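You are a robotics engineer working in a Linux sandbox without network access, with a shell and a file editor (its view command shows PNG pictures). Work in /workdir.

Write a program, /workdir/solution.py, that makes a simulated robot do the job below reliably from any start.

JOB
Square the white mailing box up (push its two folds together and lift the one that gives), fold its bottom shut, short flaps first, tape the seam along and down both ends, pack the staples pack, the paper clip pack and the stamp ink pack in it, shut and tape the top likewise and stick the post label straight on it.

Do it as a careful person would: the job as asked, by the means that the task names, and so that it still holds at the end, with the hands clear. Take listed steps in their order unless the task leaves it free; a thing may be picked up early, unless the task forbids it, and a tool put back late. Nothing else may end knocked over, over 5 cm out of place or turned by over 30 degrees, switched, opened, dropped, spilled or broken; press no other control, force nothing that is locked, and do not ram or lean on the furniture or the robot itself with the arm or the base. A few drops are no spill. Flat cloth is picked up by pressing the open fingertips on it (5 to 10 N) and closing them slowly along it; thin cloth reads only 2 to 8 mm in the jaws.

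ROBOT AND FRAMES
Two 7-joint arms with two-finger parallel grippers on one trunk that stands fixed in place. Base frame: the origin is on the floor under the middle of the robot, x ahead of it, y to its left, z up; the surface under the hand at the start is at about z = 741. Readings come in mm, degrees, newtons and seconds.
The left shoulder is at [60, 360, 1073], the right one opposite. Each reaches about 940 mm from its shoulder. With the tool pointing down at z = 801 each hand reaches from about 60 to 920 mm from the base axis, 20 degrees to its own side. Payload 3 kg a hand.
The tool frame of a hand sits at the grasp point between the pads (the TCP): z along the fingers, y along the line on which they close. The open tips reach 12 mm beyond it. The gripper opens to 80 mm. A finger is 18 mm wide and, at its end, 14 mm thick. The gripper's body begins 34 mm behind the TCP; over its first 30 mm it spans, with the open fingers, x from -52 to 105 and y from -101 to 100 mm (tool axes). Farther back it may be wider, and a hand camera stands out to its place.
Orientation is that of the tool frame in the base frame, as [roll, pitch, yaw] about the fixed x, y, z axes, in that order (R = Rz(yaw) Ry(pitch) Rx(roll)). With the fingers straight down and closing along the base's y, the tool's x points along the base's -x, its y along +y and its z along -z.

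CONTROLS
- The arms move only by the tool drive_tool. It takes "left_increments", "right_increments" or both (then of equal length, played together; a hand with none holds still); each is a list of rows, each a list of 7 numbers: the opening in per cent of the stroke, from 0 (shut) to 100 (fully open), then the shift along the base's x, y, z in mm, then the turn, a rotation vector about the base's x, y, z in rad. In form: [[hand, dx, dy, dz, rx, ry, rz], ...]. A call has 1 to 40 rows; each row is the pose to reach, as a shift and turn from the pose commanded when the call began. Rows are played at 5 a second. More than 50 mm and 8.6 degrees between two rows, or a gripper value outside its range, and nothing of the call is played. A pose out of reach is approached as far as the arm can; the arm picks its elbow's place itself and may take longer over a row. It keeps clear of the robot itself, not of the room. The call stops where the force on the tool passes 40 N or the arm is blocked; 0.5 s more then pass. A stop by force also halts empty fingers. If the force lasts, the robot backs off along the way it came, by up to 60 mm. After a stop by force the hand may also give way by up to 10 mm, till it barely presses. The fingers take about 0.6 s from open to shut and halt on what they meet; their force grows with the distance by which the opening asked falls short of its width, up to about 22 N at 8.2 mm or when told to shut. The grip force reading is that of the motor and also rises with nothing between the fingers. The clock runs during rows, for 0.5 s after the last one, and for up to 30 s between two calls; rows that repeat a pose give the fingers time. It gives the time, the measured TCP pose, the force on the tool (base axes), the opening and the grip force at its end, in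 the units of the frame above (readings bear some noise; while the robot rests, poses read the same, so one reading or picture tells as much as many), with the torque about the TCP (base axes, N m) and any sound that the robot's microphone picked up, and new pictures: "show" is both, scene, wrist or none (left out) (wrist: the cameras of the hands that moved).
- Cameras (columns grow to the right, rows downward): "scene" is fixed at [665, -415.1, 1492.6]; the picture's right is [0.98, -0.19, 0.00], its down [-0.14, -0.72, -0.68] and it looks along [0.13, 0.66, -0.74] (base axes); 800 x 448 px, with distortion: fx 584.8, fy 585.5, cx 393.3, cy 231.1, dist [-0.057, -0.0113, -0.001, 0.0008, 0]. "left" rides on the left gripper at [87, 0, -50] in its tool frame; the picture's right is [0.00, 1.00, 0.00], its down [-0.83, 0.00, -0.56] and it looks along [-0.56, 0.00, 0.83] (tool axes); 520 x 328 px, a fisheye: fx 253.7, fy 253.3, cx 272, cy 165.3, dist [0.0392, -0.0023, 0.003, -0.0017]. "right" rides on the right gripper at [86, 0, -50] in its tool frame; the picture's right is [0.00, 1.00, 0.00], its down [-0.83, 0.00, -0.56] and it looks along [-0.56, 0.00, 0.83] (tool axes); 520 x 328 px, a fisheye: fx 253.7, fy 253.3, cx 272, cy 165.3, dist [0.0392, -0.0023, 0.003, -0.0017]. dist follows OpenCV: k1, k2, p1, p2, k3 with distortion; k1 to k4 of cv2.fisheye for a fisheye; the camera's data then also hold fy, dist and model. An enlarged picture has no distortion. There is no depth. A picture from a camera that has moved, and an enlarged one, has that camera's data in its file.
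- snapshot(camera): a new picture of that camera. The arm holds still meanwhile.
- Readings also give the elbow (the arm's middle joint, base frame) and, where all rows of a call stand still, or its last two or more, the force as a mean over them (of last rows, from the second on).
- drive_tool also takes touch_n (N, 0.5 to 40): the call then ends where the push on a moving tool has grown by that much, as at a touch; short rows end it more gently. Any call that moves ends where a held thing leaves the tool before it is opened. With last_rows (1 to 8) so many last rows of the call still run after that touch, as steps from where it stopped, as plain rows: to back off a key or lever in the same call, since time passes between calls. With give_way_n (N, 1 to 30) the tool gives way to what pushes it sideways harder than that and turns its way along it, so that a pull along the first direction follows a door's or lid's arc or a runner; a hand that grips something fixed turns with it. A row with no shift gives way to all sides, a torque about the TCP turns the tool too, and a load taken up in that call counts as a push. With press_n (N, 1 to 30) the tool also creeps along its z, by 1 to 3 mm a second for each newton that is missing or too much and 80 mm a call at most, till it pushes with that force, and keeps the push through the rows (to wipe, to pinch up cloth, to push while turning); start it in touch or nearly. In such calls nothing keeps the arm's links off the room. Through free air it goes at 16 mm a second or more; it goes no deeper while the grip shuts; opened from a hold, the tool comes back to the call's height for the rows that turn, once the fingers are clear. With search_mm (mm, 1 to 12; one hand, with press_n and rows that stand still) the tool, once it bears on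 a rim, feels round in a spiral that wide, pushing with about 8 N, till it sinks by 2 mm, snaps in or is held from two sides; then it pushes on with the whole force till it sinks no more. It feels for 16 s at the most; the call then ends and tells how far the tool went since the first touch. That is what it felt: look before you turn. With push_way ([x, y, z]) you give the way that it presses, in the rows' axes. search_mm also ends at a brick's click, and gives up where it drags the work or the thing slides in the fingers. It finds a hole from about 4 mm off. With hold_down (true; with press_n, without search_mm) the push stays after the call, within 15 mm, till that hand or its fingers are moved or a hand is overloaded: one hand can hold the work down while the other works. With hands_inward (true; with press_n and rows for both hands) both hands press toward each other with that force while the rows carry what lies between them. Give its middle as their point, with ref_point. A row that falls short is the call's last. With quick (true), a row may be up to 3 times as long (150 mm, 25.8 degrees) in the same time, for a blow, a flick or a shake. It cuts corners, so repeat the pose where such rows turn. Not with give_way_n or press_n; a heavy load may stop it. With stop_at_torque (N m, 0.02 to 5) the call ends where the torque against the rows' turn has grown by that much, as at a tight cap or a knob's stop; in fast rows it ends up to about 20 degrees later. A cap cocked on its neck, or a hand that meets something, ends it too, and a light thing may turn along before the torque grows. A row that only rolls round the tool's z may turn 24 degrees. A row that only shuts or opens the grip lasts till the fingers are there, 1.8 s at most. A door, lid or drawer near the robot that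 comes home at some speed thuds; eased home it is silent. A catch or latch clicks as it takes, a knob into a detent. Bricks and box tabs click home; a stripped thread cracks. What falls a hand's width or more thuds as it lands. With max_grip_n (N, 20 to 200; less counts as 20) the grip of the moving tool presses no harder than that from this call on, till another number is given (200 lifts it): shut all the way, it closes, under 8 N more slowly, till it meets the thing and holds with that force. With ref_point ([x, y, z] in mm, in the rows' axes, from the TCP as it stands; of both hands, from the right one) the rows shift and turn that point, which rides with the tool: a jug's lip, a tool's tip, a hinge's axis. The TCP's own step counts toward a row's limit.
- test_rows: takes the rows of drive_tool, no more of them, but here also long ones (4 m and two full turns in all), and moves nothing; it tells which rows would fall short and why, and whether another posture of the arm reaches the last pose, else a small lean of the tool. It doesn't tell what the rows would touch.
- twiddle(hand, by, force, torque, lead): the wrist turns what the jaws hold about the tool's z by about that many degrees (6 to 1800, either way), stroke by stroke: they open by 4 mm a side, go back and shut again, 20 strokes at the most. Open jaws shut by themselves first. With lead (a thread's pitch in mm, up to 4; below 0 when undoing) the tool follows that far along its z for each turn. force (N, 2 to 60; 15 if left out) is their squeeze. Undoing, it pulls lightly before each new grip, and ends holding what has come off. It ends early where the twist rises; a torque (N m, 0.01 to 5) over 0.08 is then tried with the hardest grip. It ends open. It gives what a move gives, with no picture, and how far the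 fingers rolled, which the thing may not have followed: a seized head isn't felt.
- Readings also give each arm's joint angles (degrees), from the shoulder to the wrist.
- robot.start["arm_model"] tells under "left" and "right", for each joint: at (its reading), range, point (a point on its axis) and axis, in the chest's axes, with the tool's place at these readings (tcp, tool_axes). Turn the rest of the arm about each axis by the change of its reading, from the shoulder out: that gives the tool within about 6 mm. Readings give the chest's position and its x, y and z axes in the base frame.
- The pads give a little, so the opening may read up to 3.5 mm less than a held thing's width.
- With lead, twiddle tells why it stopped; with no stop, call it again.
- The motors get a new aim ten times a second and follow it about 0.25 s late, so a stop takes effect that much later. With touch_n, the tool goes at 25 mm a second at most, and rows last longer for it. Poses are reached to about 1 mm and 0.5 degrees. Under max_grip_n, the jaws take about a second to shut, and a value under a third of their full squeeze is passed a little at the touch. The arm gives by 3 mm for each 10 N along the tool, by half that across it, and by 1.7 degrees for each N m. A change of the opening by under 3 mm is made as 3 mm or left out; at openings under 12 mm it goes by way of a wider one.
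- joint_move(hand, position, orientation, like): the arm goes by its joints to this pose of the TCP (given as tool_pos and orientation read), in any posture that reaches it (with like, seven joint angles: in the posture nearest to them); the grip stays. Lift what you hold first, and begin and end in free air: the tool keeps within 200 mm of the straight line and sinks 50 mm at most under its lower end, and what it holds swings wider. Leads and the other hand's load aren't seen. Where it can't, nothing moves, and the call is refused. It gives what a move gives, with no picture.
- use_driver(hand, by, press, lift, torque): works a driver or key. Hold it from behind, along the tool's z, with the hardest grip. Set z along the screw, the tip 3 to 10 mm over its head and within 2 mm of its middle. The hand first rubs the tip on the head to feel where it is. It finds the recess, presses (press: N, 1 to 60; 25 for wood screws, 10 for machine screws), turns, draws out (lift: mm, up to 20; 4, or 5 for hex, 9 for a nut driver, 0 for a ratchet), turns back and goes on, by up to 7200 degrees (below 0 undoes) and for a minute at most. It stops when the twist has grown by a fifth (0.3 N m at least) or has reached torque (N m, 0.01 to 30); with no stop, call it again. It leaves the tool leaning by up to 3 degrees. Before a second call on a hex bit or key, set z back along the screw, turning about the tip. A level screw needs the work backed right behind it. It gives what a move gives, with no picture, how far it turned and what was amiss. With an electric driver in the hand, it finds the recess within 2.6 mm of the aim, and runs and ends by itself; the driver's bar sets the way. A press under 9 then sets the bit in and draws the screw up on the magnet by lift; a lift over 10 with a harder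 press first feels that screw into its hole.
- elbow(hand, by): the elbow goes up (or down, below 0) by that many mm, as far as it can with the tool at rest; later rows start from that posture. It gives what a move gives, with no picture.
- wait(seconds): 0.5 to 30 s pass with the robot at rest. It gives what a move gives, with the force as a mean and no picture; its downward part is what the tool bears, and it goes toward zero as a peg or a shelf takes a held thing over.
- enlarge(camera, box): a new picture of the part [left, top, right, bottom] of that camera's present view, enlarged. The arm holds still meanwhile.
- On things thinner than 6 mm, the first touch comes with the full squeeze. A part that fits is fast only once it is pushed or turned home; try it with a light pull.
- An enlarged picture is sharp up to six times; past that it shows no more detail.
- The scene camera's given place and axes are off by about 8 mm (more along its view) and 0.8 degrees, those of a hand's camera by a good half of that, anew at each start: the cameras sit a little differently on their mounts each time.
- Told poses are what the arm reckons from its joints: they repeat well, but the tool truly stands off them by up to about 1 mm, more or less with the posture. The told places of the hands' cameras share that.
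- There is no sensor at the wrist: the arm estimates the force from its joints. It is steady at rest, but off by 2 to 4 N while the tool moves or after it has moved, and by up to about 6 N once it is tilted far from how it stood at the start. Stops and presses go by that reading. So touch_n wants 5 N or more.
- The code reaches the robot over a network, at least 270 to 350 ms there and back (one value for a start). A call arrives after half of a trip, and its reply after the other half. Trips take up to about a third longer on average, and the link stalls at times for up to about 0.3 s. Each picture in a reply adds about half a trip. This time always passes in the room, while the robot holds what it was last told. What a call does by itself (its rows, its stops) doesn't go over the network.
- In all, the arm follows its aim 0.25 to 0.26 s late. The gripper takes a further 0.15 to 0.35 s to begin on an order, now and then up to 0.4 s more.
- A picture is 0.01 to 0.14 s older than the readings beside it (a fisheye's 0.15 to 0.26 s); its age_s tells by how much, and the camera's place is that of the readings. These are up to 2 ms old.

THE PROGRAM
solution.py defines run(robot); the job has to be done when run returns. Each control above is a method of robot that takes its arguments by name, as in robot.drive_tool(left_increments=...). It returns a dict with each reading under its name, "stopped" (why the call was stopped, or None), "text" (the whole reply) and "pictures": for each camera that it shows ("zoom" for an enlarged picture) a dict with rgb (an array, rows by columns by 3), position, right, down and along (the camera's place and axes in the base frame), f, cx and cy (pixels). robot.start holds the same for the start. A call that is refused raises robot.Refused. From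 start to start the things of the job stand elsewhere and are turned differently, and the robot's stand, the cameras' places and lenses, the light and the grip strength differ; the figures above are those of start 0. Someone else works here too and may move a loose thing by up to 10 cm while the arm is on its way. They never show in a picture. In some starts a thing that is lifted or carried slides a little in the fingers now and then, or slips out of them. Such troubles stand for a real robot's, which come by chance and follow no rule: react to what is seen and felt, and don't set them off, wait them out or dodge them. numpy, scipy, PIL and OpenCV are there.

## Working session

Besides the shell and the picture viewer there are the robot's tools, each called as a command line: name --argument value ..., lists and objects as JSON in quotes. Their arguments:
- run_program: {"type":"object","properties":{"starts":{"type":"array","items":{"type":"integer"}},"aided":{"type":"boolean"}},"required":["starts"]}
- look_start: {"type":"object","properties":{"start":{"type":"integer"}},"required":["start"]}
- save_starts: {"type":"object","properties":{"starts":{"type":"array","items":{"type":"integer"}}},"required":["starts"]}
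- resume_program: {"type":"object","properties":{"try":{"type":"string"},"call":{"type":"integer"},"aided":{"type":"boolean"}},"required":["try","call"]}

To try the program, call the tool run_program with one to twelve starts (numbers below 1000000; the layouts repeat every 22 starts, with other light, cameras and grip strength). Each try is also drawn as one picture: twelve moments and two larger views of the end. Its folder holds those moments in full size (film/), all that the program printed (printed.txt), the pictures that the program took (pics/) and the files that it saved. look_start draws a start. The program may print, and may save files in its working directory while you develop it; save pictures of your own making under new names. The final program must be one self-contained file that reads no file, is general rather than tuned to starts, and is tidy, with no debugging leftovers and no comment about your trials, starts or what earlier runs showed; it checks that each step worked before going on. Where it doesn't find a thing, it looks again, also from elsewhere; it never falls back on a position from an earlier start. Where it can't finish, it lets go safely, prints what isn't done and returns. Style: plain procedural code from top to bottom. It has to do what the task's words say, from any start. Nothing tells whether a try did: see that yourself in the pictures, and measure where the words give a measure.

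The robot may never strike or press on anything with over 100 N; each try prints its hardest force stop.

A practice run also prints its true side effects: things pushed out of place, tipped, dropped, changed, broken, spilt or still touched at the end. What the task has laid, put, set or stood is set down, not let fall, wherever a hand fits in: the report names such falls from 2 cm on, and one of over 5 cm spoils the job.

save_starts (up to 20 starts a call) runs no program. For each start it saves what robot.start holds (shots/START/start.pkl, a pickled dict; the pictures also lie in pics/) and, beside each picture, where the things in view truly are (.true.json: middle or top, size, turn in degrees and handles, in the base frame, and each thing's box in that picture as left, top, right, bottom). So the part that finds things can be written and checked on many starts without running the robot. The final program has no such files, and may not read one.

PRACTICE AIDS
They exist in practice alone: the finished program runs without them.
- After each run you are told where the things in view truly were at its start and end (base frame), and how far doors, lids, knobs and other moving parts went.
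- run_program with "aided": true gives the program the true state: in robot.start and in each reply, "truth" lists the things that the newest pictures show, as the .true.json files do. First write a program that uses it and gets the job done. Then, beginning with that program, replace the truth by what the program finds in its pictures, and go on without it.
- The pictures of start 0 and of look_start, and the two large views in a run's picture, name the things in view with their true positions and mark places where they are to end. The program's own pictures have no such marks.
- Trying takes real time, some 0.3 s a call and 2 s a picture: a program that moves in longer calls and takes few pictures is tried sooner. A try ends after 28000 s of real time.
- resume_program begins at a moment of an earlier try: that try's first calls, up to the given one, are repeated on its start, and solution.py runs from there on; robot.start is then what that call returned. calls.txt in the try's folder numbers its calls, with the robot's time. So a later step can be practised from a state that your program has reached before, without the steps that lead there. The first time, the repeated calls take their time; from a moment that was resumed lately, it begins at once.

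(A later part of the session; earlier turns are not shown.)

resume_program --try "065_start14" --call 210 --aided true

```text
start 14: the program ran to its end; ended at 1466 s after 356 calls; force stops 4, the hardest at 57 N; side effects: ct gun on the floor; picture: runs/069_start14/film.png
truly, at the start (base frame, mm): staples pack middle [811.0, 267.0, 759.0], turned -89.0 degrees; white mailing box inside top [687.0, -6.0, 812.0], turned -103.0 degrees; paper clip pack middle [901.0, 262.0, 757.0], turned -99.0 degrees; stamp ink pack middle [851.0, 169.0, 760.0], turned -5.0 degrees; post label middle [825.0, -370.0, 809.0], turned -68.0 degrees; white mailing box back bottom flap middle [609.0, -142.0, 745.0], turned to 0.0 degrees (shut 90.0, open 0.0); white mailing box right bottom flap middle [605.0, -177.0, 738.0], turned to -0.0 degrees (shut 90.0, open 0.0); white mailing box back wall middle [696.0, -163.0, 745.0], turned to 178.0 degrees (shut 90.0, open 0.0); white mailing box right wall middle [687.0, -197.0, 738.0], turned to 2.0 degrees (shut 90.0, open 0.0); white mailing box front bottom flap middle [644.0, 4.0, 735.0], turned to 0.0 degrees (shut 90.0, open 0.0); white mailing box left bottom flap middle [656.0, 37.0, 742.0], turned to 0.0 degrees (shut 90.0, open 0.0); white mailing box right top flap middle [770.0, -216.0, 738.0], turned to -0.0 degrees (shut 90.0, open 0.0); white mailing box back top flap middle [782.0, -183.0, 745.0], turned to 0.0 degrees (shut 90.0, open 0.0); red tape gun middle [625.0, -457.0, 763.0], turned -85.0 degrees
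truly, at the end (base frame, mm): white mailing box middle [662.0, -79.0, 860.0], turned 0.0 degrees; staples pack middle [811.0, 267.0, 759.0], turned -89.0 degrees; paper clip pack middle [901.0, 262.0, 757.0], turned -99.0 degrees; stamp ink pack middle [851.0, 169.0, 760.0], turned -5.0 degrees; post label middle [825.0, -370.0, 809.0], turned -68.0 degrees; white mailing box back bottom flap middle [668.0, 44.0, 934.0], turned to 53.1 degrees (shut 90.0, open 0.0); white mailing box left bottom flap middle [591.0, -4.0, 905.0], turned to 92.3 degrees (shut 90.0, open 0.0); white mailing box front bottom flap middle [662.0, -49.0, 934.0], turned to 53.1 degrees (shut 90.0, open 0.0); white mailing box back wall middle [668.0, 74.0, 860.0], turned to 92.6 degrees (shut 90.0, open 0.0); white mailing box right bottom flap middle [738.0, 0.0, 906.0], turned to 92.1 degrees (shut 90.0, open 0.0); white mailing box left wall middle [553.0, -3.0, 860.0], turned to 87.4 degrees (shut 90.0, open 0.0); white mailing box right wall middle [777.0, -2.0, 860.0], turned to 87.4 degrees (shut 90.0, open 0.0); white mailing box back top flap middle [668.0, 74.0, 771.0], turned to 1.1 degrees (shut 90.0, open 0.0); white mailing box left top flap middle [553.0, -3.0, 775.0], turned to 0.0 degrees (shut 90.0, open 0.0); white mailing box right top flap middle [777.0, -2.0, 775.0], turned to -0.0 degrees (shut 90.0, open 0.0); white mailing box front top flap middle [662.0, -79.0, 771.0], turned to -0.4 degrees (shut 90.0, open 0.0)
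truly, parts that move: white mailing box back bottom flap turns from 90 (shut) to 0 (open) degrees: 0 at the start, 0 to 90.4 on the way, 53.1 at the end; white mailing box right bottom flap turns from 90 (shut) to 0 (open) degrees: -0 at the start, -0.1 to 152 on the way, 92.1 at the end; white mailing box back wall turns from 90 (shut) to 0 (open) degrees: 178 at the start, 45 to 178 on the way, 92.6 at the end; white mailing box right wall turns from 90 (shut) to 0 (open) degrees: 2 at the start, 2 to 135 on the way, 87.4 at the end; white mailing box front bottom flap turns from 90 (shut) to 0 (open) degrees: 0 at the start, 0 to 90.4 on the way, 53.1 at the end; white mailing box left bottom flap turns from 90 (shut) to 0 (open) degrees: 0 at the start, 0 to 152.2 on the way, 92.3 at the end; white mailing box right top flap turns from 90 (shut) to 0 (open) degrees: -0 at the start, -0 to -0 on the way, -0 at the end; white mailing box back top flap turns from 90 (shut) to 0 (open) degrees: 0 at the start, 0 to 1.5 on the way, 1.1 at the end
refused it found no way there; nothing moved [-36.8  75.2   7.3  56.8  82.8 132.6  58. ]
refused it found no way there; nothing moved [-38.1  62.7   8.5  67.2  84.3 132.4  59.8]
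Could not drops: stopped (right hand): the force on the tool passed its limit at 57 N (the readings are from after the stop); the commanded pose is now the measured one.
  call 228
 n2 0.33 err 23 4 up [-7.4 -6.7 -0. ]; n3 0.50 err 13 5 up [-7.4 -6.7 -0. ];tip_over  n2 0.77 err 5 1 up [ 0. -0. 10.]; n3 0.73 err 4 1 up [ 0. -0. 10.];swing_gun_home  n2 0.78 err 2 1 up [ 0. -0. 10.]; n3 0.77 err 2 1 up [ 0. -0. 10.];refused it found no way there; nothing moved [-36.8  75.2   7.3  56.8  82.8 132.6  58. ]
refused it found no way there; nothing moved [-38.1  62.7   8.5  67.2  84.3 132.4  59.8]
Could not drops: stopped (right hand): the force on the tool passed its limit at 47 N (the readings are from after the stop); the commanded pose is now the measured one.
  call 312
 n2 0.78 err 2 1 up [ 0. -0. 10.]; n3 0.77 err 2 1 up [ 0. -0. 10.];refused it found no way there; nothing moved [-36.8  75.2   7.3  56.8  82.8 132.6  58. ]
refused it found no way there; nothing moved [-38.1  62.7   8.5  67.2  84.3 132.4  59.8]
Could not drops: stopped (right hand): the force on the tool passed its limit at 48 N (the readings are from after the stop); the commanded pose is now the measured one.
  call 377
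 n2 0.39 err 38 3 up [-7.5 -6.7 -0. ]; n3 0.53 err 28 7 up [-7.5 -6.7 -0. ];tip_over  n2 0.70 err 4 2 up [-0.  0. 10.]; n3 0.70 err 3 1 up [-0.  0. 10.];refused it found no way there; nothing moved [-47.5  63.6  27.1  75.   85.3 129.1  53.3]
Could not drops: stopped (right hand): the arm was blocked; the commanded pose is now the measured one.
  call 430
 n2 0.09 err 162 89 up [  0.6   0.4 -10. ]; n3 0.16 err 185 81 up [  0.6   0.4 -10. ];swing_gun_home Could not get: stopped in row 6 (right hand): the force on the tool passed its limit at 51 N (the readings are from after the stop); the commanded pose is now the measured one.
  call 462
Could not get: the tape gun was not found again.
  call 485
Could not get: the tape gun was not found again.
  call 511
Could not get: the tape gun was not found again.
  call 537
Could not get: the tape gun was not found again.
  call 563
end: step 8 calls 566 clock 1451 real 1115
```

```bash
cd /workdir && sed -n 305,372p p/7job.py && cat p/2kin.py && head -c 6000 runs/069_start14/log.txt
```

```text
    return best_place(work, (-20, -10, 0, 10), 135, S["at"]["box"])


def stand_box_up():
    work = both(short_flap_ways(STANDING, 155), 80) + both(rolling_ways(113, 95, 125.5, -45), 60, frame(18 * X))
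    goal = best_place(work, (-20, -10, 0, 10), 135, S["at"]["box"])
    middle = frame(-HALF_W * cos(S["form"]["shear"]) * Y)
    roll(113, 95, 125.5, -45, lambda F: F @ middle, goal @ frame(18 * X))
    expect(goal @ frame(R=rot(Z, 90)), stance="standing", shear=90)


def fold_short_flaps(rim):
    ways = approach("box", short_flap_ways(rim, 155), 80, lambda F: facing(F, 90))
    move(part(ways, 1, 2), step=15)
    move(part(ways, 2, -4), step=6)
    wait(12)
    move(part(ways, -4, -1), step=8)
    move(part(ways, -1))
    expect(short=92)
    check(min(S["form"]["upper"][1::2]) > 82, "a short flap springs up too far")


def fold_long_flaps(rim):
    ways = approach("box", long_flap_ways(rim, min(S["form"]["upper"][::2])), 70, facing)
    move(part(ways, 1, 2), step=15)
    move(part(ways, 2, -4), step=6)
    wait(30)
    move(part(ways, -4), step=10)
    expect(long=50)
    check(min(S["form"]["upper"][::2]) > 38, "a long flap springs up too far")


def room_for(hand, name, way, opening):
    """The room that an arm and its hand have on a way to a thing."""
    return min(posture(hand, way)[1], 5 + hand_clearance(way, opening, [np.eye(4)], solids(name, "table", "board"))[0])


def tip_over(hand, name, F, half, height):
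    """Lay down a thing that stands on the frame's origin, best along its x, or else the other way."""
    ways, rooms = [], []
    for back, turn, lean in product((0, 180), range(0, 360, 90), (0, 25)):
        G = F @ frame(R=rot(Z, back))
        ways.append([turned(G @ T, np.cross(F[:3, 3], Z), lean, at(G @ T, 12 * Z)) for T in tipping_way(half, height, turn)])
        landing = at(G, (half + 0.7 * height, 0, 10))
        free = min(distance(landing, solids(name, "table", "board")) - height / 2, at(inv(S["at"]["table"]), landing)[0])
        rooms.append(min(free / 3, room_for(hand, name, ways[-1], 0), 15) - back / 60 - lean / 10)
    way = approach(name, {hand: [inv(S["at"][name]) @ T for T in ways[np.argmax(rooms)]]}, 80)[hand]
    log("tip", np.round(rooms))  # DEV
    grip(hand, 0)
    go(hand, *way[:2], step=15)
    go(hand, *way[2:], step=5)


def swing_gun_home():
    """Take the gun lightly by the end of its handle, so that it hangs, and lay it at its place right side up."""
    def worth(camera, lean, roll):
        return min(room_for("right", "tape gun", swinging_way(F, camera, lean, roll), 45), 15) - abs(lean) / 10 - abs(roll) / 2

    F, home = S["at"]["tape gun"], S["homes"]["tape gun"]
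    choice = max(product((1, -1), (0, -20, 20, 40), (0, -12, 12)), key=lambda choice: worth(*choice))
    log("swing", choice, worth(*choice))  # DEV
    way = approach("tape gun", {"right": [inv(F) @ T for T in swinging_way(F, *choice)]}, 45)["right"]
    go("right", *way[:2], step=15)
    check(abs(grip("right", 18) - 23) < 3.5, "the jaws missed the gun's handle")
    take("right", "tape gun", tool((-278, 33, 0), X, choice[0] * Z))
    go("right", *way[2:], shifted(way[-1], 90 * Z), step=12)
    way = swinging_way(home, choice[0])[::-1]
    above = shifted(way[0], 90 * Z + (70 if F[2, 2] > 0 else 170) * home[:3, 0])


def chain(hand, Q):
    """Tool poses, joint points and joint axes for rows of joint angles (degrees)."""
    m = S["model"][hand]
    Q = np.radians(np.atleast_2d(Q) - m["at"])
    R, t = np.tile(np.eye(3), (len(Q), 1, 1)), np.tile(np.array(S["chest"], float), (len(Q), 1))
    points, axes = [], []
    for p, a, angle in zip(np.array(m["point"], float), map(unit, m["axis"]), Q.T[:, :, None, None]):
        points.append(R @ p + t)
        axes.append(R @ a)
        K = np.cross(np.eye(3), a)
        R = R @ (np.eye(3) + np.sin(angle) * K + (1 - np.cos(angle)) * (K @ K))
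        t = points[-1] - R @ p
    T = np.tile(np.eye(4), (len(Q), 1, 1))
    T[:, :3, :3], T[:, :3, 3] = R, t
    return T @ tool(m["tcp"], m["tool_axes"][2], m["tool_axes"][0]), np.stack(points, 1), np.stack(axes, 1)


def solve(hand, goal, Q, rounds=4):
    """Joint angles for a tool pose, by least steps from each row of Q, and by how much they miss it."""
    low, high = np.array(S["model"][hand]["range"]).T
    Q = np.atleast_2d(Q).astype(float)
    for i in range(rounds + 1):
        T, points, axes = chain(hand, Q)
        miss = np.hstack([(goal[..., :3, 3] - T[:, :3, 3]) / 300, rotvec(goal[..., :3, :3] @ T[:, :3, :3].transpose(0, 2, 1))])
        size = np.linalg.norm(miss, axis=1)
        if i == rounds:
            return Q, size * 300
        Jt = np.concatenate([np.cross(axes, T[:, None, :3, 3] - points) / 300, axes], 2)
        step = Jt @ np.linalg.solve(Jt.transpose(0, 2, 1) @ Jt + 0.003 * np.eye(6), miss[..., None])
        Q = np.clip(Q + np.degrees(step[..., 0]) * np.minimum(1, 0.4 / (size + 1e-9))[:, None], low, high)


HAND_BALLS = np.array([(0, y, z, r) for y in (-80, -40, 0, 40, 80) for z, r in ((-56, 22), (-88, 27))]
                      + [(-38, 0, -62, 19), (93, 0, -65, 22), (55, 0, -85, 15), (0, 0, -135, 48), (0, 0, -195, 50),
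                         (0, 0, -250, 50)], float)
LOAD_BALLS = {"tape gun": [(0, 0, 0, 32), (-40, 15, 0, 38), (-106, 60, 0, 60), (-230, 33, 0, 20), (-280, 33, 0, 20)],
              "label": [(0, 0, 55, 45)], **{name: [(0, 0, 17, 42)] for name in PACKS}}


def hand_balls(opening):
    return np.vstack([HAND_BALLS, [(0, s * (opening / 2 + y), z, r) for s in (-1, 1) for y, z, r in ((7, 2, 10), (12, -22, 14))]])


def balls(hand, Q):
    """The arm, its hand and the hand's load as balls: their middles for each row of Q, and their radii."""
    T, points, axes = chain(hand, Q)
    name, hold = S["held"].get(hand, (None, None))
    own = np.vstack([hand_balls(S["grip"][hand])] + [(*at(inv(hold), middle), r) for *middle, r in LOAD_BALLS.get(name, [])])
    elbow, wrist, along = points[:, 3], points[:, 5], axes[:, 4]
    along = along * np.sign(np.sum(along * (wrist - elbow), 1, keepdims=True))
    lobe = -SIDE[hand] * axes[:, 5]
    arm = [elbow + 52 * axes[:, 3], elbow - 52 * axes[:, 3], points[:, 2], (points[:, 1] + points[:, 2]) / 2]
    arm += [wrist - back * along + out * lobe for back, out in ((300, 0), (220, 0), (165, 55), (85, 85), (0, 80), (0, 0))]
    middles = np.concatenate([np.stack(arm, 1), own[:, :3] @ T[:, :3, :3].transpose(0, 2, 1) + T[:, None, :3, 3]], 1)
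    return middles, np.r_[60, 60, 60, 60, 60, 60, 52, 46, 58, 58, own[:, 3]]


def block(T, low, high):
    """A cuboid, as the frame at its middle and its half sizes."""
    return T @ frame(np.add(low, high) / 2), np.subtract(high, low) / 2


def distance(P, blocks):
    """From each point to the nearest of the blocks; below zero inside one."""
    least = np.full(np.shape(P)[:-1], 1e3)
    for T, half in blocks:
        d = np.abs(at(inv(T), P)) - half
        least = np.minimum(least, np.linalg.norm(np.maximum(d, 0), axis=-1) + np.minimum(d.max(-1), 0))
    return least


def solids(*without):
    return [b for name, blocks in S["solids"].items() if name not in without for b in blocks]


def clearance(hand, Q, blocks):
    """For each row of Q, the least distance to the blocks and to the other arm."""
    other = HANDS[hand == "left"]
    (P, r), (P2, r2) = balls(hand, Q), balls(other, joints(other))
    apart = (cdist(P.reshape(-1, 3), P2[0]) - r2).min(1).reshape(len(P), -1) - 10
    return (np.minimum(distance(P, blocks), apart) - r).min(1)


def hand_clearance(way, opening, places, blocks):
    """For each place of a way, how near the hand comes to the blocks."""
    own = hand_balls(opening)
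    P = np.array([at(T, own[:, :3]) for T in way])
    return (distance(np.array([at(F, P) for F in places]), blocks) - own[:, 3]).min((1, 2))


def joints(hand):
    return np.array(S["last"][hand + "_joint angles"], float)


def postures(hand, way, places, blocks, count, local=()):
    """For each place of a way (and of local blocks), joint angles to begin with and the room that the arm keeps along it."""
    low, high = np.array(S["model"][hand]["range"]).T
    share = np.random.default_rng(0).uniform([.3, .55, .25, .4, .15, .25, .1], [.7, .85, .75, .75, .85, .7, .9], (count - 1, 7))
    Q = np.tile(np.vstack([joints(hand), low + (high - low) * share]), (len(places), 1))
    F = np.repeat(places, count, axis=0)
    first = Q = solve(hand, F @ way[0], Q, 30)[0]
    room = np.full(len(Q), 1e3)
    for T in pieces([way[:1] + way], 60, 12)[0]:
        Q, miss = solve(hand, F @ T, Q, 3)
        P, r = balls(hand, Q)
        P = P[:, :10]
        apart = np.minimum(distance(P, blocks), distance((P - F[:, None, :3, 3]) @ F[:, :3, :3], local)) - r[:10]
        room = np.minimum.reduce([room, np.minimum(Q - low, high - Q).min(1), Q[:, 3] - 27, np.where(miss > 1, -miss, 1e3),
                                  apart.min(1) / 2.5])
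    return first.reshape(-1, count, 7), room.reshape(-1, count)


def posture(hand, way, keep_off=()):
    """The joint angles at the first pose from which the arm follows the way with most room, and that room."""
    (first,), (room,) = postures(hand, way, [np.eye(4)], [*solids("wings"), *keep_off], 80)
    worth = np.minimum(room, 15 + 0.3 * (np.minimum(room, 35) - 15)) + np.clip(clearance(hand, first, []), -10, 20) / 3
    shoulder, elbow, wrist = chain(hand, first)[1].transpose(1, 0, 2)[1:6:2]
    across = np.cross(Z, wrist - shoulder) * SIDE[hand]
    elbow_out = np.sum((elbow - shoulder) * across, 1) / np.linalg.norm(across, axis=1)
    best = np.argmax(worth + np.minimum(elbow_out, 0) / 20 - 0.02 * np.linalg.norm(first - joints(hand), axis=1))
    return first[best], room[best]


def route(hand, goal, seed=0):
    """Joint angles to pass on a clear way to the goal."""
    low, high = np.array(S["model"][hand]["range"]).T
    here = joints(hand)
    rng = np.random.default_rng(seed)
    t = np.linspace(0, 1, 14)[:, None]
    ends = clearance(hand, [here, goal], solids()).min()

    def worth(vias):
        stops = np.concatenate([np.tile(here, (len(vias), 1, 1)), vias, np.tile(goal, (len(vias), 1, 1))], 1)
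        Q = (stops[:, :-1, None] + t * np.diff(stops, axis=1)[:, :, None]).reshape(-1, 7)
        free = clearance(hand, Q, solids()).reshape(len(vias), -1)
        path = chain(hand, Q)[0][:, :3, 3].reshape(len(vias), -1, 3)
        length = np.linalg.norm(np.diff(stops, axis=1), axis=2).sum(1) + np.linalg.norm(np.diff(path, axis=1), axis=2).sum(1) / 2
        return -np.mean(np.maximum(50 - free, 0)**2, 1) - 30 * np.maximum(25 - free.min(1), 0) - 0.3 * length, free.min(1)

    def raised(q):
        T, out = chain(hand, q)[0][0], Y if hand == "left" else -Y
        steps = (0 * Z, 80 * Z, 180 * Z, 280 * Z, 150 * (Z - X), 100 * Z + 150 * out)
        return [solve(hand, shifted(T, d), q, 10)[0][0] for d in steps]

    vias = here + np.array([[1 / 3], [2 / 3]]) * (goal - here)
    if not seed and worth(vias[None])[1][0] > min(35, ends - 1):
        return [goal]
    tries = np.clip([vias] + [[a, b] for b in raised(goal) for a in raised(here)], low + 5, high - 5)
    for spread in (16, 8, 0):
        score, free = worth(tries)
        best = np.argmax(score + seed * rng.normal(0, 30, len(score)))
        vias = tries[best]
        tries = np.clip(vias + rng.normal(0, spread, (40, 2, 7)) * np.linspace(0, 1, 40)[:, None, None], low + 5, high - 5)
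    log("route", hand, "free %.0f ends %.0f" % (free[best], ends), loud=free[best] < 8)  # DEV
    check(free[best] >= min(10, ends - 2), "no clear way for the %s arm" % hand)
    return [*vias, goal]


def park(hand):
    """Bring a hand out of the way; the tape gun stays hanging, over its place."""
    if holds(hand, "tape gun"):
        return travel(hand, [S["at"]["tape gun"] @ raising_way()[-1] @ GUN_HOLD])
    table = S["at"]["table"]
    x, y, z = at(inv(table), rot(Z, heading(S["at"].get("box", frame(X))[:3, 3])) @ (470, 350 * SIDE[hand], 0))
    travel(hand, [tool(at(table, (x, min(y, -170), 320)), -Z, -X)])


def travel(hand, way, other_idle=False, keep_off=()):
    """Bring the hand through free air to the first pose of a way, in a posture that suits the rest of it."""
    goal, room = posture(hand, way, keep_off)
    if other_idle and clearance(hand, goal, [])[0] < 15:
        park(HANDS[hand == "left"])
        goal, room = posture(hand, way, keep_off)
    log("travel", hand, goal, "room %.0f" % room, loud=room < 8)  # DEV
    check(room >= -3 and clearance(hand, goal, [])[0] >= -12, "the %s arm cannot reach its work" % hand)
    for seed in range(4):
        try:
            for stop in route(hand, goal, seed):
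                here = joints(hand)
                far = np.max(np.abs(stop - here) / ([50] * 6 + [75 if hand in S["held"] else 150]))
                for q in np.linspace(here, stop, int(far) + 2)[1:] if far > 0.06 else []:
                    T = chain(hand, q)[0][0]
                    angles = Rotation.from_matrix(T[:3, :3]).as_euler("xyz", degrees=True)
                    reply = S["robot"].joint_move(hand=hand, position=T[:3, 3].tolist(), orientation=angles.tolist(), like=q.tolist())
                    S["aim"][hand] = T
                    check(not note(reply)["stopped"], reply["stopped"])
            return go(hand, way[0])
        except S["robot"].Refused as e:
            print("refused", e, q)  # DEV
    raise Trouble("no clear way for the %s arm" % hand)
210  == 8 drops call 210 clock 451 real 0 cpu 0
210  travel right [-104.    27.3   92.9  136.1  -35.9   51.4   24.5] room 38
213    locate tape gun rec 27 0.70 moved [ 0.6 -1.7 -0.3] err [-0.8 -0.4 -0.5 -0.3]
214  travel right [-13.3  19.1   6.4 127.6  -3.8  33.4  81.2] room 36
218    check tape gun rec 28 0.68 moved [0.1 2.  0.2] err [-0.7  1.6 -0.5 -0.1]
221  travel right [-36.8  75.2   7.3  56.8  82.8 132.6  58. ] room 24
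223  route right free 17 ends 17
224  route right free 17 ends 17
228 !!   ! 228 joint_move the right wrist leant on something, up to 74 N | stopped (right hand): the force on the tool passed its limit at 57 N (the readings are from after the stop); th
228    File "solution.py", line 1932, in carry_out
    step(*arguments)
    ~~~~^^^^^^^^^^^^
  File "solution.py", line 1983, in drops
    travel("right", [G @ GUN_HOLD]); print("\ndrop", x, y, up, pitch, tilt, "call", D["calls"], end=" ")
    ~~~~~~^^^^^^^^^^^^^^^^^^^^^^^^^
  File "solution.py", line 405, in travel
    check(not note(reply)["stopped"], reply["stopped"])
    ~~~~~^^^^^^^^^^^^^^^^^^^^^^^^^^^^^^^^^^^^^^^^^^^^^^
  File "solution.py", line 35, in check
    raise Trouble(complaint)
<run_path>.Trouble: stopped (right hand): the force on the tool passed its limit at 57 N (the readings are from after the stop); the commanded pose is now the measured one

228  at call 228 L [ 593.   134.9 1122.2] F[-1.8  0.9  0. ] w80.0 R [ 629.4 -547.3  966.6] F[ 2.9 -1.4 -6.9] w22.0 the right wrist leant on something, up to 74 N | stopped (right hand): the force on the tool passed its limit at 57 N (the readings are from after the stop); the commanded pose is now the measured one
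231  babof=53 fbof=53 lbof=92 rbof=92 baw=93 lw=87 rw=87
231  travel left [ 20.3   1.6   1.8 109.7   2.8  65.6 -41.2] room 38
233    locate box rec 30 0.65 moved [0.4 0.5 0.3] err [ 0.1  0.2 -0.5  0.3] [93. 44. 91. 55. 97.] [ 0. -9. -1.  2.  5.]
234  travel right [ 13.1 -13.4  -5.6 135.5   0.9  61.2  30.7] room 38
238  travel right [ 12.5   0.  -10.8 134.4   0.   49.6   0.2] room 40
241    fits 23/23 17/35 15/48 19/39 28/41 21/57 23/52 23/58 30/41 29/22 27/9 29/34 36/26 26/24 37/55 29/35 34/27 47/46 37/47 28/29
241 !!   fallen tape gun rec 31 0.50 at [ 586. -364.  821.] true [586.0, -364.0, 821.0] up [-7.4 -6.7 -0. ] yaw 151
241  travel right [ 10.7 -13.5  -3.4 137.3   2.7  58.7  50.2] room 37
244    fits 21/45 21/17 14/22 19/29 18/56 31/6 21/48 15/35 31/39 27/48 31/49 26/16 39/34 26/43 33/56 40/36 29/46 50/68 34/42 37/47
244 !!   fallen tape gun rec 32 0.50 at [ 586. -364.  821.] true [586.0, -364.0, 821.0] up [-7.4 -6.7 -0. ] yaw 151
244  travel right [ 62.1  14.6 -64.8 138.5  22.2  37.3  99. ] room 15
244  route right free 14 ends 14
250    check tape gun rec 33 0.46 moved [-2.   2.2  0. ] err [-12.4  51.1 -13.6  -0.3]
250  tip [15. 12. 15. 12. 15. 12. 15. 12. -1. -3. -1. -3. -1. -3. -1. -3.]
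254  travel right [ 53.7 -40.7 -48.4 137.  -30.3  79.    1.3] room 37
258  travel right [ 49.2 -31.5 -37.1 137.7 -16.5  72.3  47. ] room 36
261    fits 77/73 77/74 72/72 25/37 37/40 36/57 36/40 32/27 37/44 25/8 32/52 33/57 31/38 26/32 27/33 16/22 28/18 29/17 29/19 22/25
261 !!   fallen tape gun rec 34 0.77 at [ 633.8 -203.9  761.5] true [631.0, -205.0, 763.0] up [-0.1  0.  10. ] yaw -143
261  travel right [ 27.7   2.5 -11.8 131.5   0.8  50.    1.1] room 42
264    fits 73/67 73/67 33/45 73/67 32/38 34/56 34/36 27/34 25/27 34/29 30/55 33/38 25/46 24/34 24/14 22/18 30/25 27/30 27/19 18/33
264 !!   fallen tape gun rec 35 0.73 at [ 633.4 -204.1  761.9] true [631.0, -205.0, 763.0] up [-0.1  0.  10. ] yaw -143
264  swing (1, -20, 0) -15.290604609368984
265  travel right [-35.2  61.5  60.6 103.5 -74.   39.2  23. ] room 17
265 !! route right free -18 ends -18
272    check tape gun rec 36 0.77 moved [ 1.   0.3 -0.3] err [-1.   2.4 -2.4  0.2]
275  travel right [-90.8  46.4  92.  103.6 -47.   82.1 -84.5] room 40
279  hung 297.7 R [ 618.1 -560.7 1032.2] F[ 0.3  1.1 -2.6] w22.0 stopped in row 31 (right hand): the force on the tool changed by as much as was asked; the commanded pose now lies on the row's line, as far along as the tool got
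284  travel right [-116.1   43.   110.   130.9  -41.7   76.4    6.5] room 43
288  travel right [-114.1   31.2  113.6  132.1  -28.    67.6   51.9] room 42
291    fits 78/72 41/47 78/72 37/49 36/50 38/50 27/27 22/15 20/29 21/25 15/14 19/24 38/45 36/46 34/37 32/39 27/22 27/19 28/10 22/15
291 !!   fallen tape gun rec 37 0.78 at [ 629.1 -460.5  760.6] true [628.0, -462.0, 763.0] up [ 0.1  0.  10. ] yaw -85
291  travel right [-95.7  42.8  89.4 128.  -47.4  66.2  32.2] room 46
294    fits 77/71 40/50 41/69 19/38 36/50 32/42 26/46 26/21 15/20 21/38 15/18 12/33 37/47 38/47 27/59 32/38 26/20 21/15 25/10 18/7
294 !!   fallen tape gun rec 38 0.77 at [ 629.4 -460.8  760.1] true [628.0, -462.0, 763.0] up [ 0.1  0.  10. ] yaw -85
294  travel right [-101.6   39.8   92.4  133.8  -48.2   59.2   32.6] room 40
297    locate tape gun rec 39 0.71 moved [ 0.4 -0.5  0.4] err [-1.5 -1.  -0.5 -0.4]
298  travel right [-17.   19.7   9.6 127.   -5.8  33.8  81.3] room 35
302    check tape gun rec 40 0.69 moved [0.3 2.2 0.2] err [-1.1  1.2 -0.5 -0.2]
305  travel right [-36.8  75.2   7.3  56.8  82.8 132.6  58. ] room 24
307  route right free 17 ends 17
308  route right free 17 ends 17
312 !!   ! 312 joint_move the right wrist leant on something, up to 51 N | stopped (right hand): the force on the tool passed its limit at 47 N (the readings are from after the stop); th
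312    File "solution.py", line 1932, in carry_out
    step(*arguments)
    ~~~~^^^^^^^^^^^^
  File "solution.py", line 1983, in drops
    travel("right", [G @ GUN_HOLD]); print("\ndrop", x, y, up, pitch, tilt, "call", D["calls"], end=" ")
    ~~~~~~^^^^^^^^^^^^^^^^^^^^^^^^^
  File "solution.py", line 405, in travel
    check(not note(reply)["stopped"], reply["stopped"])
    ~~~~~^^^^^^^^^^^^^^^^^^^^^^^^^^^^^^^^^^^^^^^^^^^^^^
  File "solution.py", line 35, in check
    raise Trouble(complaint)
<run_path>.Tr
```

View /workdir/runs/069_start14/film.png

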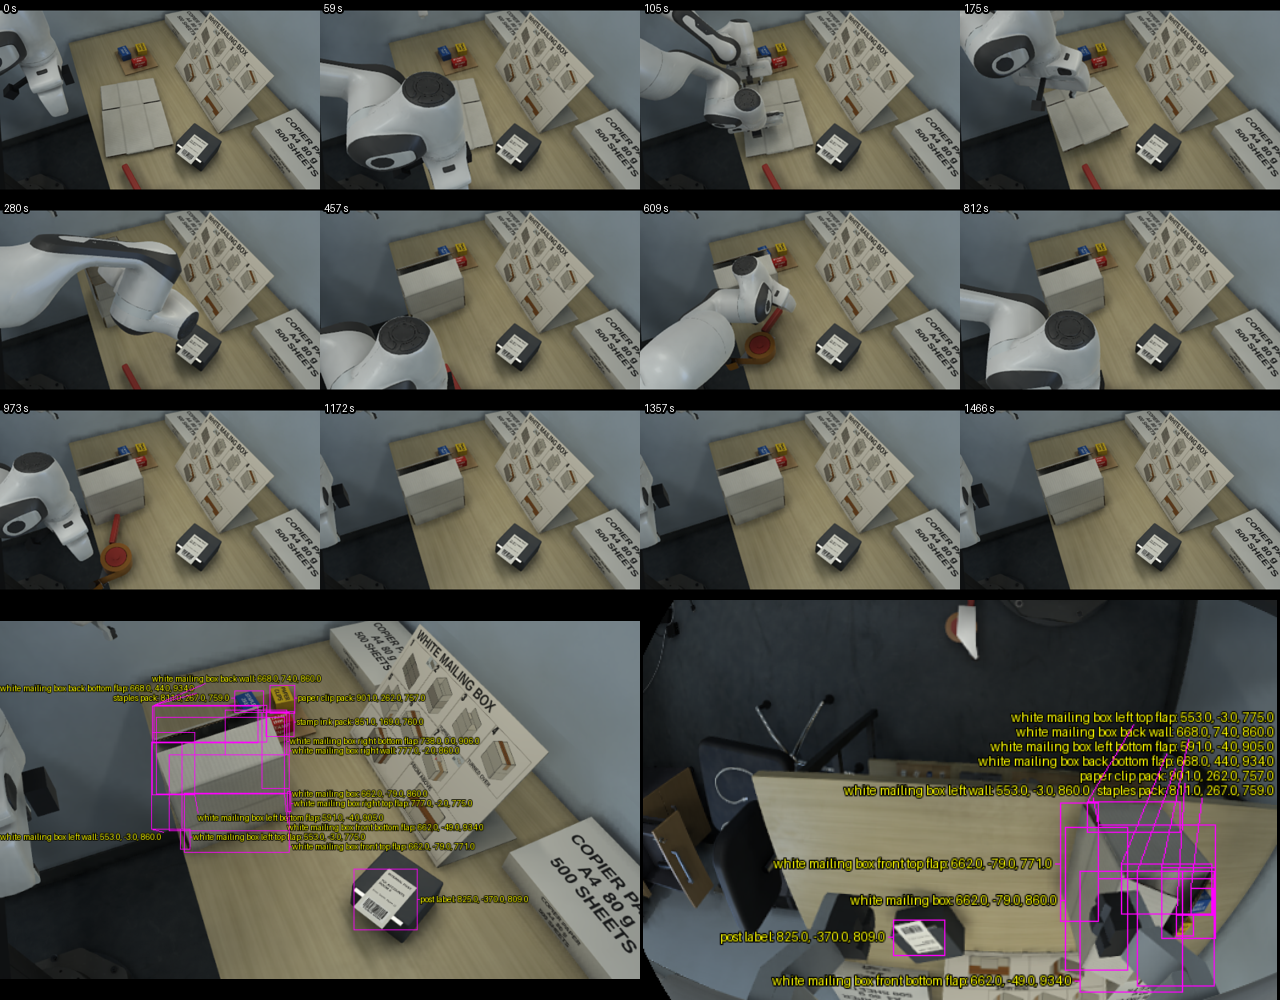

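```bash
cd /workdir; grep -v "fits\|File\|~~\|\^\^\|step(\|raise\|check(\|travel(" runs/069_start14/log.txt | awk '$1>=377' | cut -c1-220 | head -60; sed -n 220,230p runs/069_start14/calls.txt | cut -c1-260
```

```text
<run_path>.Trouble: stopped (right hand): the force on the tool passed its limit at 57 N (the readings are from after the stop); the commanded pose is now the measured one
<run_path>.Trouble: stopped (right hand): the force on the tool passed its limit at 47 N (the readings are from after the stop); the commanded pose is now the measured one
377 !!   ! 377 joint_move the right wrist leant on something, up to 65 N | stopped (right hand): the force on the tool passed its limit at 48 N (the readings are from after the stop); th
<run_path>.Trouble: stopped (right hand): the force on the tool passed its limit at 48 N (the readings are from after the stop); the commanded pose is now the measured one
377  at call 377 L [ 592.3  136.1 1121.4] F[-0.6  1.3  0.4] w80.0 R [ 631.3 -546.3  966.6] F[ 3.2 -1.2 -5.2] w22.0 the right wrist leant on something, up to 65 N | stopped (right hand): the force on the tool passed its l
380  babof=53 fbof=53 lbof=92 rbof=92 baw=93 lw=87 rw=87
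380  travel left [ 20.3   1.5   1.8 109.8   2.8  65.6 -41.1] room 38
382    locate box rec 51 0.66 moved [0.5 0.6 0.3] err [ 0.4  0.2 -0.5  0.7] [93. 48. 91. 55. 90.] [ 0. -5. -2.  2. -2.]
383  travel right [  6.9 -13.1   0.4 135.3   2.4  61.3  29.5] room 39
387  travel right [  4.1   0.3  -2.3 134.1   0.   49.6   0.2] room 40
390 !!   fallen tape gun rec 52 0.50 at [ 596. -400.  821.] true [596.0, -400.0, 821.0] up [-7.5 -6.7 -0. ] yaw 179
390  travel right [  3.4 -12.1  -1.6 135.9   3.2  58.8  49.1] room 38
393 !!   fallen tape gun rec 53 0.50 at [ 596. -400.  821.] true [596.0, -400.0, 821.0] up [-7.5 -6.7 -0. ] yaw 179
393  travel right [ 12.3  11.6 -21.5 132.3   7.   37.1  76.7] room 35
393  route right free 14 ends 14
397    check tape gun rec 54 0.49 moved [-1.9  2.2  0. ] err [-12.5  53.5 -13.9   0.2]
397  tip [15. 12. 15. 12. 15. 12. 15. 12. 12. 10. 12. 10. 12. 10. 12. 10.]
401  travel right [ 23.1 -27.3 -29.  136.9 -14.8  71.9 -13.3] room 37
404  travel right [ 20.5 -24.2 -17.3 136.8  -5.1  69.8  35.9] room 37
407 !!   fallen tape gun rec 55 0.70 at [ 590.4 -235.1  762.9] true [588.0, -236.0, 763.0] up [-0.1  0.3 10. ] yaw -119
407  travel right [ 28.5  -5.6 -15.8 140.9  -1.9  48.4   2.9] room 33
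410 !!   fallen tape gun rec 56 0.70 at [ 590.  -235.1  762.3] true [588.0, -236.0, 763.0] up [-0.   0.2 10. ] yaw -119
410  travel right [ 28.5  -9.3 -16.  146.8  -3.8  42.2   4.3] room 27
413    locate tape gun rec 57 0.73 moved [-0.2 -0.1 -0. ] err [-1.6  2.2 -0.5  0.4]
414  travel right [ -51.7   55.9   73.1  121.   -65.8   60.3 -183.8] room 15
414  route right free 16 ends 16
421    check tape gun rec 58 0.64 moved [ 0.2  1.  -0.1] err [-1.4  3.2 -0.5  0.3]
424  travel right [-36.8  75.2   7.3  56.8  82.8 132.6  58. ] room 24
424  route right free 17 ends 17
429  route right free 17 ends 17
430 !!   ! 430 joint_move the right forearm leant on something, up to 32 N | stopped (right hand): the arm was blocked; the commanded pose is now the measured one
<run_path>.Trouble: stopped (right hand): the arm was blocked; the commanded pose is now the measured one
430  at call 430 L [ 592.9  134.9 1121.4] F[-1.5  1.7  1.4] w80.0 R [ 581.5 -579.2 1096.5] F[  9.6   6.4 -11.8] w22.0 the right forearm leant on something, up to 32 N | stopped (right hand): the arm was blocked; the comm
433  babof=53 fbof=53 lbof=92 rbof=92 baw=93 lw=87 rw=87
433  travel left [ 20.3   1.5   1.9 109.8   2.8  65.6 -41.1] room 38
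435    locate box rec 60 0.63 moved [1.  0.5 0.1] err [ 1.4  0.7 -0.5  0.7] [94. 49. -9. 55. 93.] [   1.   -4. -101.    1.    1.]
436 !!   ! 436 drive_tool the right forearm leant on something, up to 12 N | heard: thud
436  travel right [-1.5 22.4  0.6 89.9  1.8 71.3 27.8] room 63
440  travel right [-6.5 34.1  2.2 84.2 -1.4 65.7  0.4] room 57
443 !!   fallen tape gun rec 61 0.50 at [ 688. -334.  761.] true [688.0, -334.0, 761.0] up [  0.6   0.4 -10. ] yaw -55
443  travel right [  3.2  14.4   3.2 111.2   2.7  57.   48.5] room 63
446 !!   fallen tape gun rec 62 0.50 at [ 688. -334.  761.] true [688.0, -334.0, 761.0] up [  0.6   0.4 -10. ] yaw -55
446  swing (1, 0, 0) 15.0
447  travel right [-10.8  29.8  26.  117.1 -21.4  39.9  84. ] room 22
450    check tape gun rec 63 0.63 moved [-3.3  1.3  0.5] err [ -3.7 100.6   3.9  -0. ]
453  travel right [ -58.9   18.8   35.7   94.7  -11.6   70.2 -115.6] room 45
453 !! route right free 6 ends 6
460  hung 300.4 R [ 626.7 -661.  1034.9] F[ 0.1  1.3 -2.4] w22.0 stopped in row 29 (right hand): the force on the tool changed by as much as was asked; the commanded pose now lies on the row's line, as far along as the t
462 !!   ! 462 drive_tool stopped in row 6 (right hand): the force on the tool passed its limit at 51 N (the readings are from after the stop); the commanded pose is now the measured one
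    def get(): find_gun(); fetch_gun()
    swing_gun_home()
    def _w(*a, f=globals()[_n], n=_n): print(n, end=" "); return f(*a)
    go("right", on, frame((*way[0][:2, 3] + 45 * home[:2, 0], on[2, 3]), on[:3, :3]), *way[:-1], step=8)
    return move({hand: poses}, **options)
<run_path>.Trouble: stopped in row 6 (right hand): the force on the tool passed its limit at 51 N (the readings are from after the stop); the commanded pose is now the measured one
462  at call 462 L [ 591.5  135.8 1122.8] F[-1.5  0.9  0.1] w80.0 R [ 610.6 -378.4  929.8] F[-0.5  0.2  9.4] w38.4 stopped in row 6 (right hand): the force on the tool passed its limit at 51 N (the readings are from afte
465  babof=53 fbof=53 lbof=92 rbof=92 baw=93 lw=87 rw=87
466  travel left [ 20.3   0.7   2.  110.4   2.8  65.9 -41. ] room 38
468    locate box rec 65 0.62 moved [-1.2 -0.2 -0. ] err [ 0.3  0.4 -0.5  0.7] [ 93.  47. -11.  55.  98.] [  -1.   -6. -104.    2.    6.]
469 !!   ! 469 drive_tool heard: thud
220 467.9 s drive_tool
221 473.9 s drive_tool
222 475.7 s joint_move
223 478.8 s joint_move
224 480.9 s joint_move
225 482.8 s joint_move
226 484.4 s joint_move
227 484.7 s snapshot
228 485.2 s snapshot
229 485.7 s snapshot
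230 487.2 s drive_tool
```

```bash
cd /workdir && cat p/1base.py | sed -n 95,217p; cat p/4shape.py
```

```text
def level(F):
    return frame(F[:3, 3], rot(Z, heading(F[:3, 0])))


def facing(F, turn=0):
    """The frame turned by that much about the vertical, and by half a turn more if x would point at the robot."""
    F = F @ frame(R=rot(Z, turn))
    return F @ frame(R=rot(Z, 180 * (F[:2, 0] @ F[:2, 3] < 0)))


def measured(hand):
    r = S["last"]
    return frame(r[hand + "_tool_pos"], Rotation.from_euler("xyz", r[hand + "_orientation"], degrees=True).as_matrix())


def force(hand):
    return np.array(S["last"][hand + "_wrist_force"], float)


def width(hand):
    return S["last"][hand + "_gripper_width"]


def holds(hand, name):
    return S["held"].get(hand, [None])[0] == name


def note(reply):
    """Take note of the robot's readings, and feel whether the jaws still hold their loads."""
    S["last"].update(reply)
    if reply["stopped"]:
        S["aim"] = {hand: measured(hand) for hand in HANDS}
    for hand, (name, hold) in list(S["held"].items()):
        if name != "label" and (width(hand) < max(S["grip"][hand] + 0.8, 15) or "left the tool" in reply["text"]):
            leave(hand)
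            raise Trouble("the %s has slipped out of the jaws" % name)
    return reply


def begin(robot):
    S.update(robot=robot, last=dict(robot.start), model=robot.start.get("arm_model"), chest=robot.start["chest position"])
    S.update(at={}, solids={}, held={}, homes={}, size=dict(PACKS))
    S["aim"] = {h: measured(h) for h in HANDS}
    S["grip"] = {h: width(h) for h in HANDS}


def between(A, B, t):
    w = rotvec(B[:3, :3] @ A[:3, :3].T)
    return frame(A[:3, 3] + t * (B[:3, 3] - A[:3, 3]), Rotation.from_rotvec(t * w).as_matrix() @ A[:3, :3])


def gap(A, B):
    return np.linalg.norm(A[:3, 3] - B[:3, 3]), np.degrees(np.linalg.norm(rotvec(B[:3, :3] @ A[:3, :3].T)))


def close(A, B, mm, degrees):
    return np.all(np.less(gap(A, B), (mm, degrees)))


def pieces(ways, step, turn):
    """Cut ways that are played together into rows of at most that step and turn."""
    legs = max(len(w) for w in ways)
    ways = [w + w[-1:] * (legs - len(w)) for w in ways]
    rows = [[] for w in ways]
    for i in range(legs - 1):
        n = max(1, int(np.ceil(np.max([np.divide(gap(w[i], w[i + 1]), (step, turn)) for w in ways]) - 1e-6)))
        for w, row in zip(ways, rows):
            row += [between(w[i], w[i + 1], (k + 1) / n) for k in range(n)]
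    return rows


def move(ways, step=30.0, turn=6.0, **options):
    """Drive one or both hands through their lists of poses; gives the sounds heard meanwhile."""
    poses = dict(zip(ways, pieces([[S["aim"][hand]] + list(w) for hand, w in ways.items()], step, turn)))
    heard = ""
    for first in range(0, max(map(len, poses.values())), 40):
        rows = {}
        for hand in ways:
            A, part = S["aim"][hand], poses[hand][first:first + 40]
            rows[hand + "_increments"] = [np.r_[np.clip(S["grip"][hand] / 0.8, 0, 100), T[:3, 3] - A[:3, 3],
                                                rotvec(T[:3, :3] @ A[:3, :3].T)].tolist() for T in part]
        reply = S["robot"].drive_tool(**rows, **options)
        S["aim"].update({hand: poses[hand][first:first + 40][-1] for hand in ways})
        heard += str(note(reply).get("heard", ""))
        if "out of reach" in reply["text"] or "would meet" in reply["text"]:
            S["aim"].update({hand: measured(hand) for hand in ways})
            raise Trouble("a hand fell short of its way")
        if reply["stopped"]:
            check("touch_n" in options, reply["stopped"])
            break
    return heard


def go(hand, *poses, **options):
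    return move({hand: poses}, **options)


def part(ways, first, last=None):
    return {hand: way[first:last] or way[-1:] for hand, way in ways.items()}


def placed(F, ways):
    return {hand: [F @ T for T in way] for hand, way in ways.items()}


def grip(hand, mm):
    if abs(S["grip"][hand] - mm) > 1:
        S["grip"][hand] = mm
        go(hand, S["aim"][hand])
    return width(hand)


def wait(seconds):
    note(S["robot"].wait(seconds=seconds))


def touch_down(hand, depth):
    """Lower the hand till it touches; gives its pose there."""
    go(hand, shifted(S["aim"][hand], -depth * Z), step=2, touch_n=6)
    check(S["last"]["stopped"], "the %s hand felt nothing under it" % hand)
    return measured(hand)


STANCES = {"lying": frame((0, 0, HALF_W + 3), np.column_stack([Y, Z, X])), "standing": frame((0, 0, STANDING - HALF_H)),
           "on end": frame((0, 0, HALF_L + 3), rot(Y, -90)), "upright": frame((0, 0, UPRIGHT - HALF_H))}
GUN_HOLD = tool((-175, 33, 0), -Z, -X)            # the gun's frame: at the roller, x from the handle, y toward the roll


def box_blocks(stance, shear, upper, lower, taped):
    """Walls, flaps and tape; the flaps' angles, inward from open, go round the box from a long one on."""
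    lean = 2 * HALF_W * np.array([-cos(shear), sin(shear), 0])
    A, B = np.outer((-HALF_L, HALF_L), X) - (HALF_W * Y if stance == "lying" else lean / 2)
    corners, blocks = [A, B, B + lean, A + lean, A], []
    for i in range(4):
        wall = STANCES[stance] @ frame((corners[i] + corners[i + 1]) / 2, rot(Z, heading(corners[i + 1] - corners[i])))
        half, hinge = (HALF_W, HALF_H - 3.5) if i % 2 else (HALF_L, HALF_H)
        blocks.append(block(wall, (-half, -3, -hinge), (half, 0, hinge)))
        for up, angle in ((1, -upper[i]), (-1, 180 + lower)):
            blocks.append(block(wall @ frame((0, -1.5, up * hinge), rot(X, angle)), (3 - half, -1.5, 0), (half - 3, 1.5, FLAP)))
    return blocks + [block(STANCES[stance], (-HALF_L - 3, -24, HALF_H + 1.5), (HALF_L + 3, 24, HALF_H + 2.3))] * taped


def shape(name, form=None):
    """A thing's blocks in its own frame."""
    if name == "box":
        return box_blocks(**form or S["form"])
    if name in PACKS:
        return [block(np.eye(4), np.multiply(S["size"][name], (-.5, -.5, 0)), np.multiply(S["size"][name], (.5, .5, 1)))]
    if name == "leaflet":
        return [block(frame(3.5 * Z, rot(Y, 30)), (0, -210, 0), (3, 210, 297))]
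    corners = {"tape gun": [((-295, 22, -15), (-165, 44, 15)), ((-160, 6, -29), (-52, 114, 29)), ((-60, -12, -29), (12, 45, 29))],
               "label feeder": [((33, -59, -75), (140, 59, -2.5)), ((0, -30, -0.2), (100, 30, 0.2))],
               "label": [((-50, -30, 0), (50, 30, 0.4))],
               "board": [((-85, -95, 0), (85, 95, 8))],
               "table": [((0, -1200, -40), (800, 0, 0))],
               "room": [((-1500, -15, -800), (900, 400, 1500)), ((550, -1200, 0), (800, 0, 60))]}
    return [block(np.eye(4), *c) for c in corners[name]]


def put(name, F):
    """Take note of where a thing is."""
    S["at"][name] = F
    blocks = S["solids"][name] = [(F @ T, half) for T, half in shape(name)]
    if name == "box":
        S["solids"]["wings"] = [blocks.pop(3 * i + 1) for i in (2, 0) if S["form"]["upper"][i] < -30]


def middle_of(name):
    return at(S["at"][name], np.mean([T[:3, 3] for T, half in shape(name)], 0))


def reframe(name, turn):
    """Take note of a pack as standing on its lowest face, its longer side along x or turned from there."""
    R, size = S["at"][name][:3, :3], np.array(S["size"][name])
    up = np.argmax(np.abs(R[2]))
    long = np.argmax(size * (np.arange(3) != up))
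    F = facing(tool(middle_of(name), R[:, up] * R[2, up], R[:, long])) @ frame(R=rot(Z, turn))
    S["size"][name] = np.abs(F[:3, :3].T @ R).round() @ size
    put(name, F @ frame(-size[up] / 2 * Z))


def reform(F=None, short=None, long=None, **form):
    """Take note of what has been done to the box."""
    S["form"].update(form)
    S["form"]["upper"] = [old if new is None else new for old, new in zip(S["form"]["upper"], (long, short) * 2)]
    put("box", S["at"]["box"] if F is None else F)


def take(hand, name, hold):
    """Take note that a hand holds a thing; the hold is the tool's pose in the thing's frame."""
    S["solids"].pop(name, None)
    S["held"][hand] = name, hold


def leave(hand):
    """Take note that a hand's load is on the table under it."""
    name, hold = S["held"].pop(hand)
    T = measured(hand) @ inv(hold)
    put(name, frame((*T[:2, 3], S["at"][name][2, 3]), rot(Z, heading(T[:3, 1]) - 90)))


def release(hand, opening):
    leave(hand)
    grip(hand, opening)


def carried():
    return [(measured(hand) @ inv(hold) @ T, half) for hand, (name, hold) in S["held"].items() if name != "label" for T, half in shape(name)]
```

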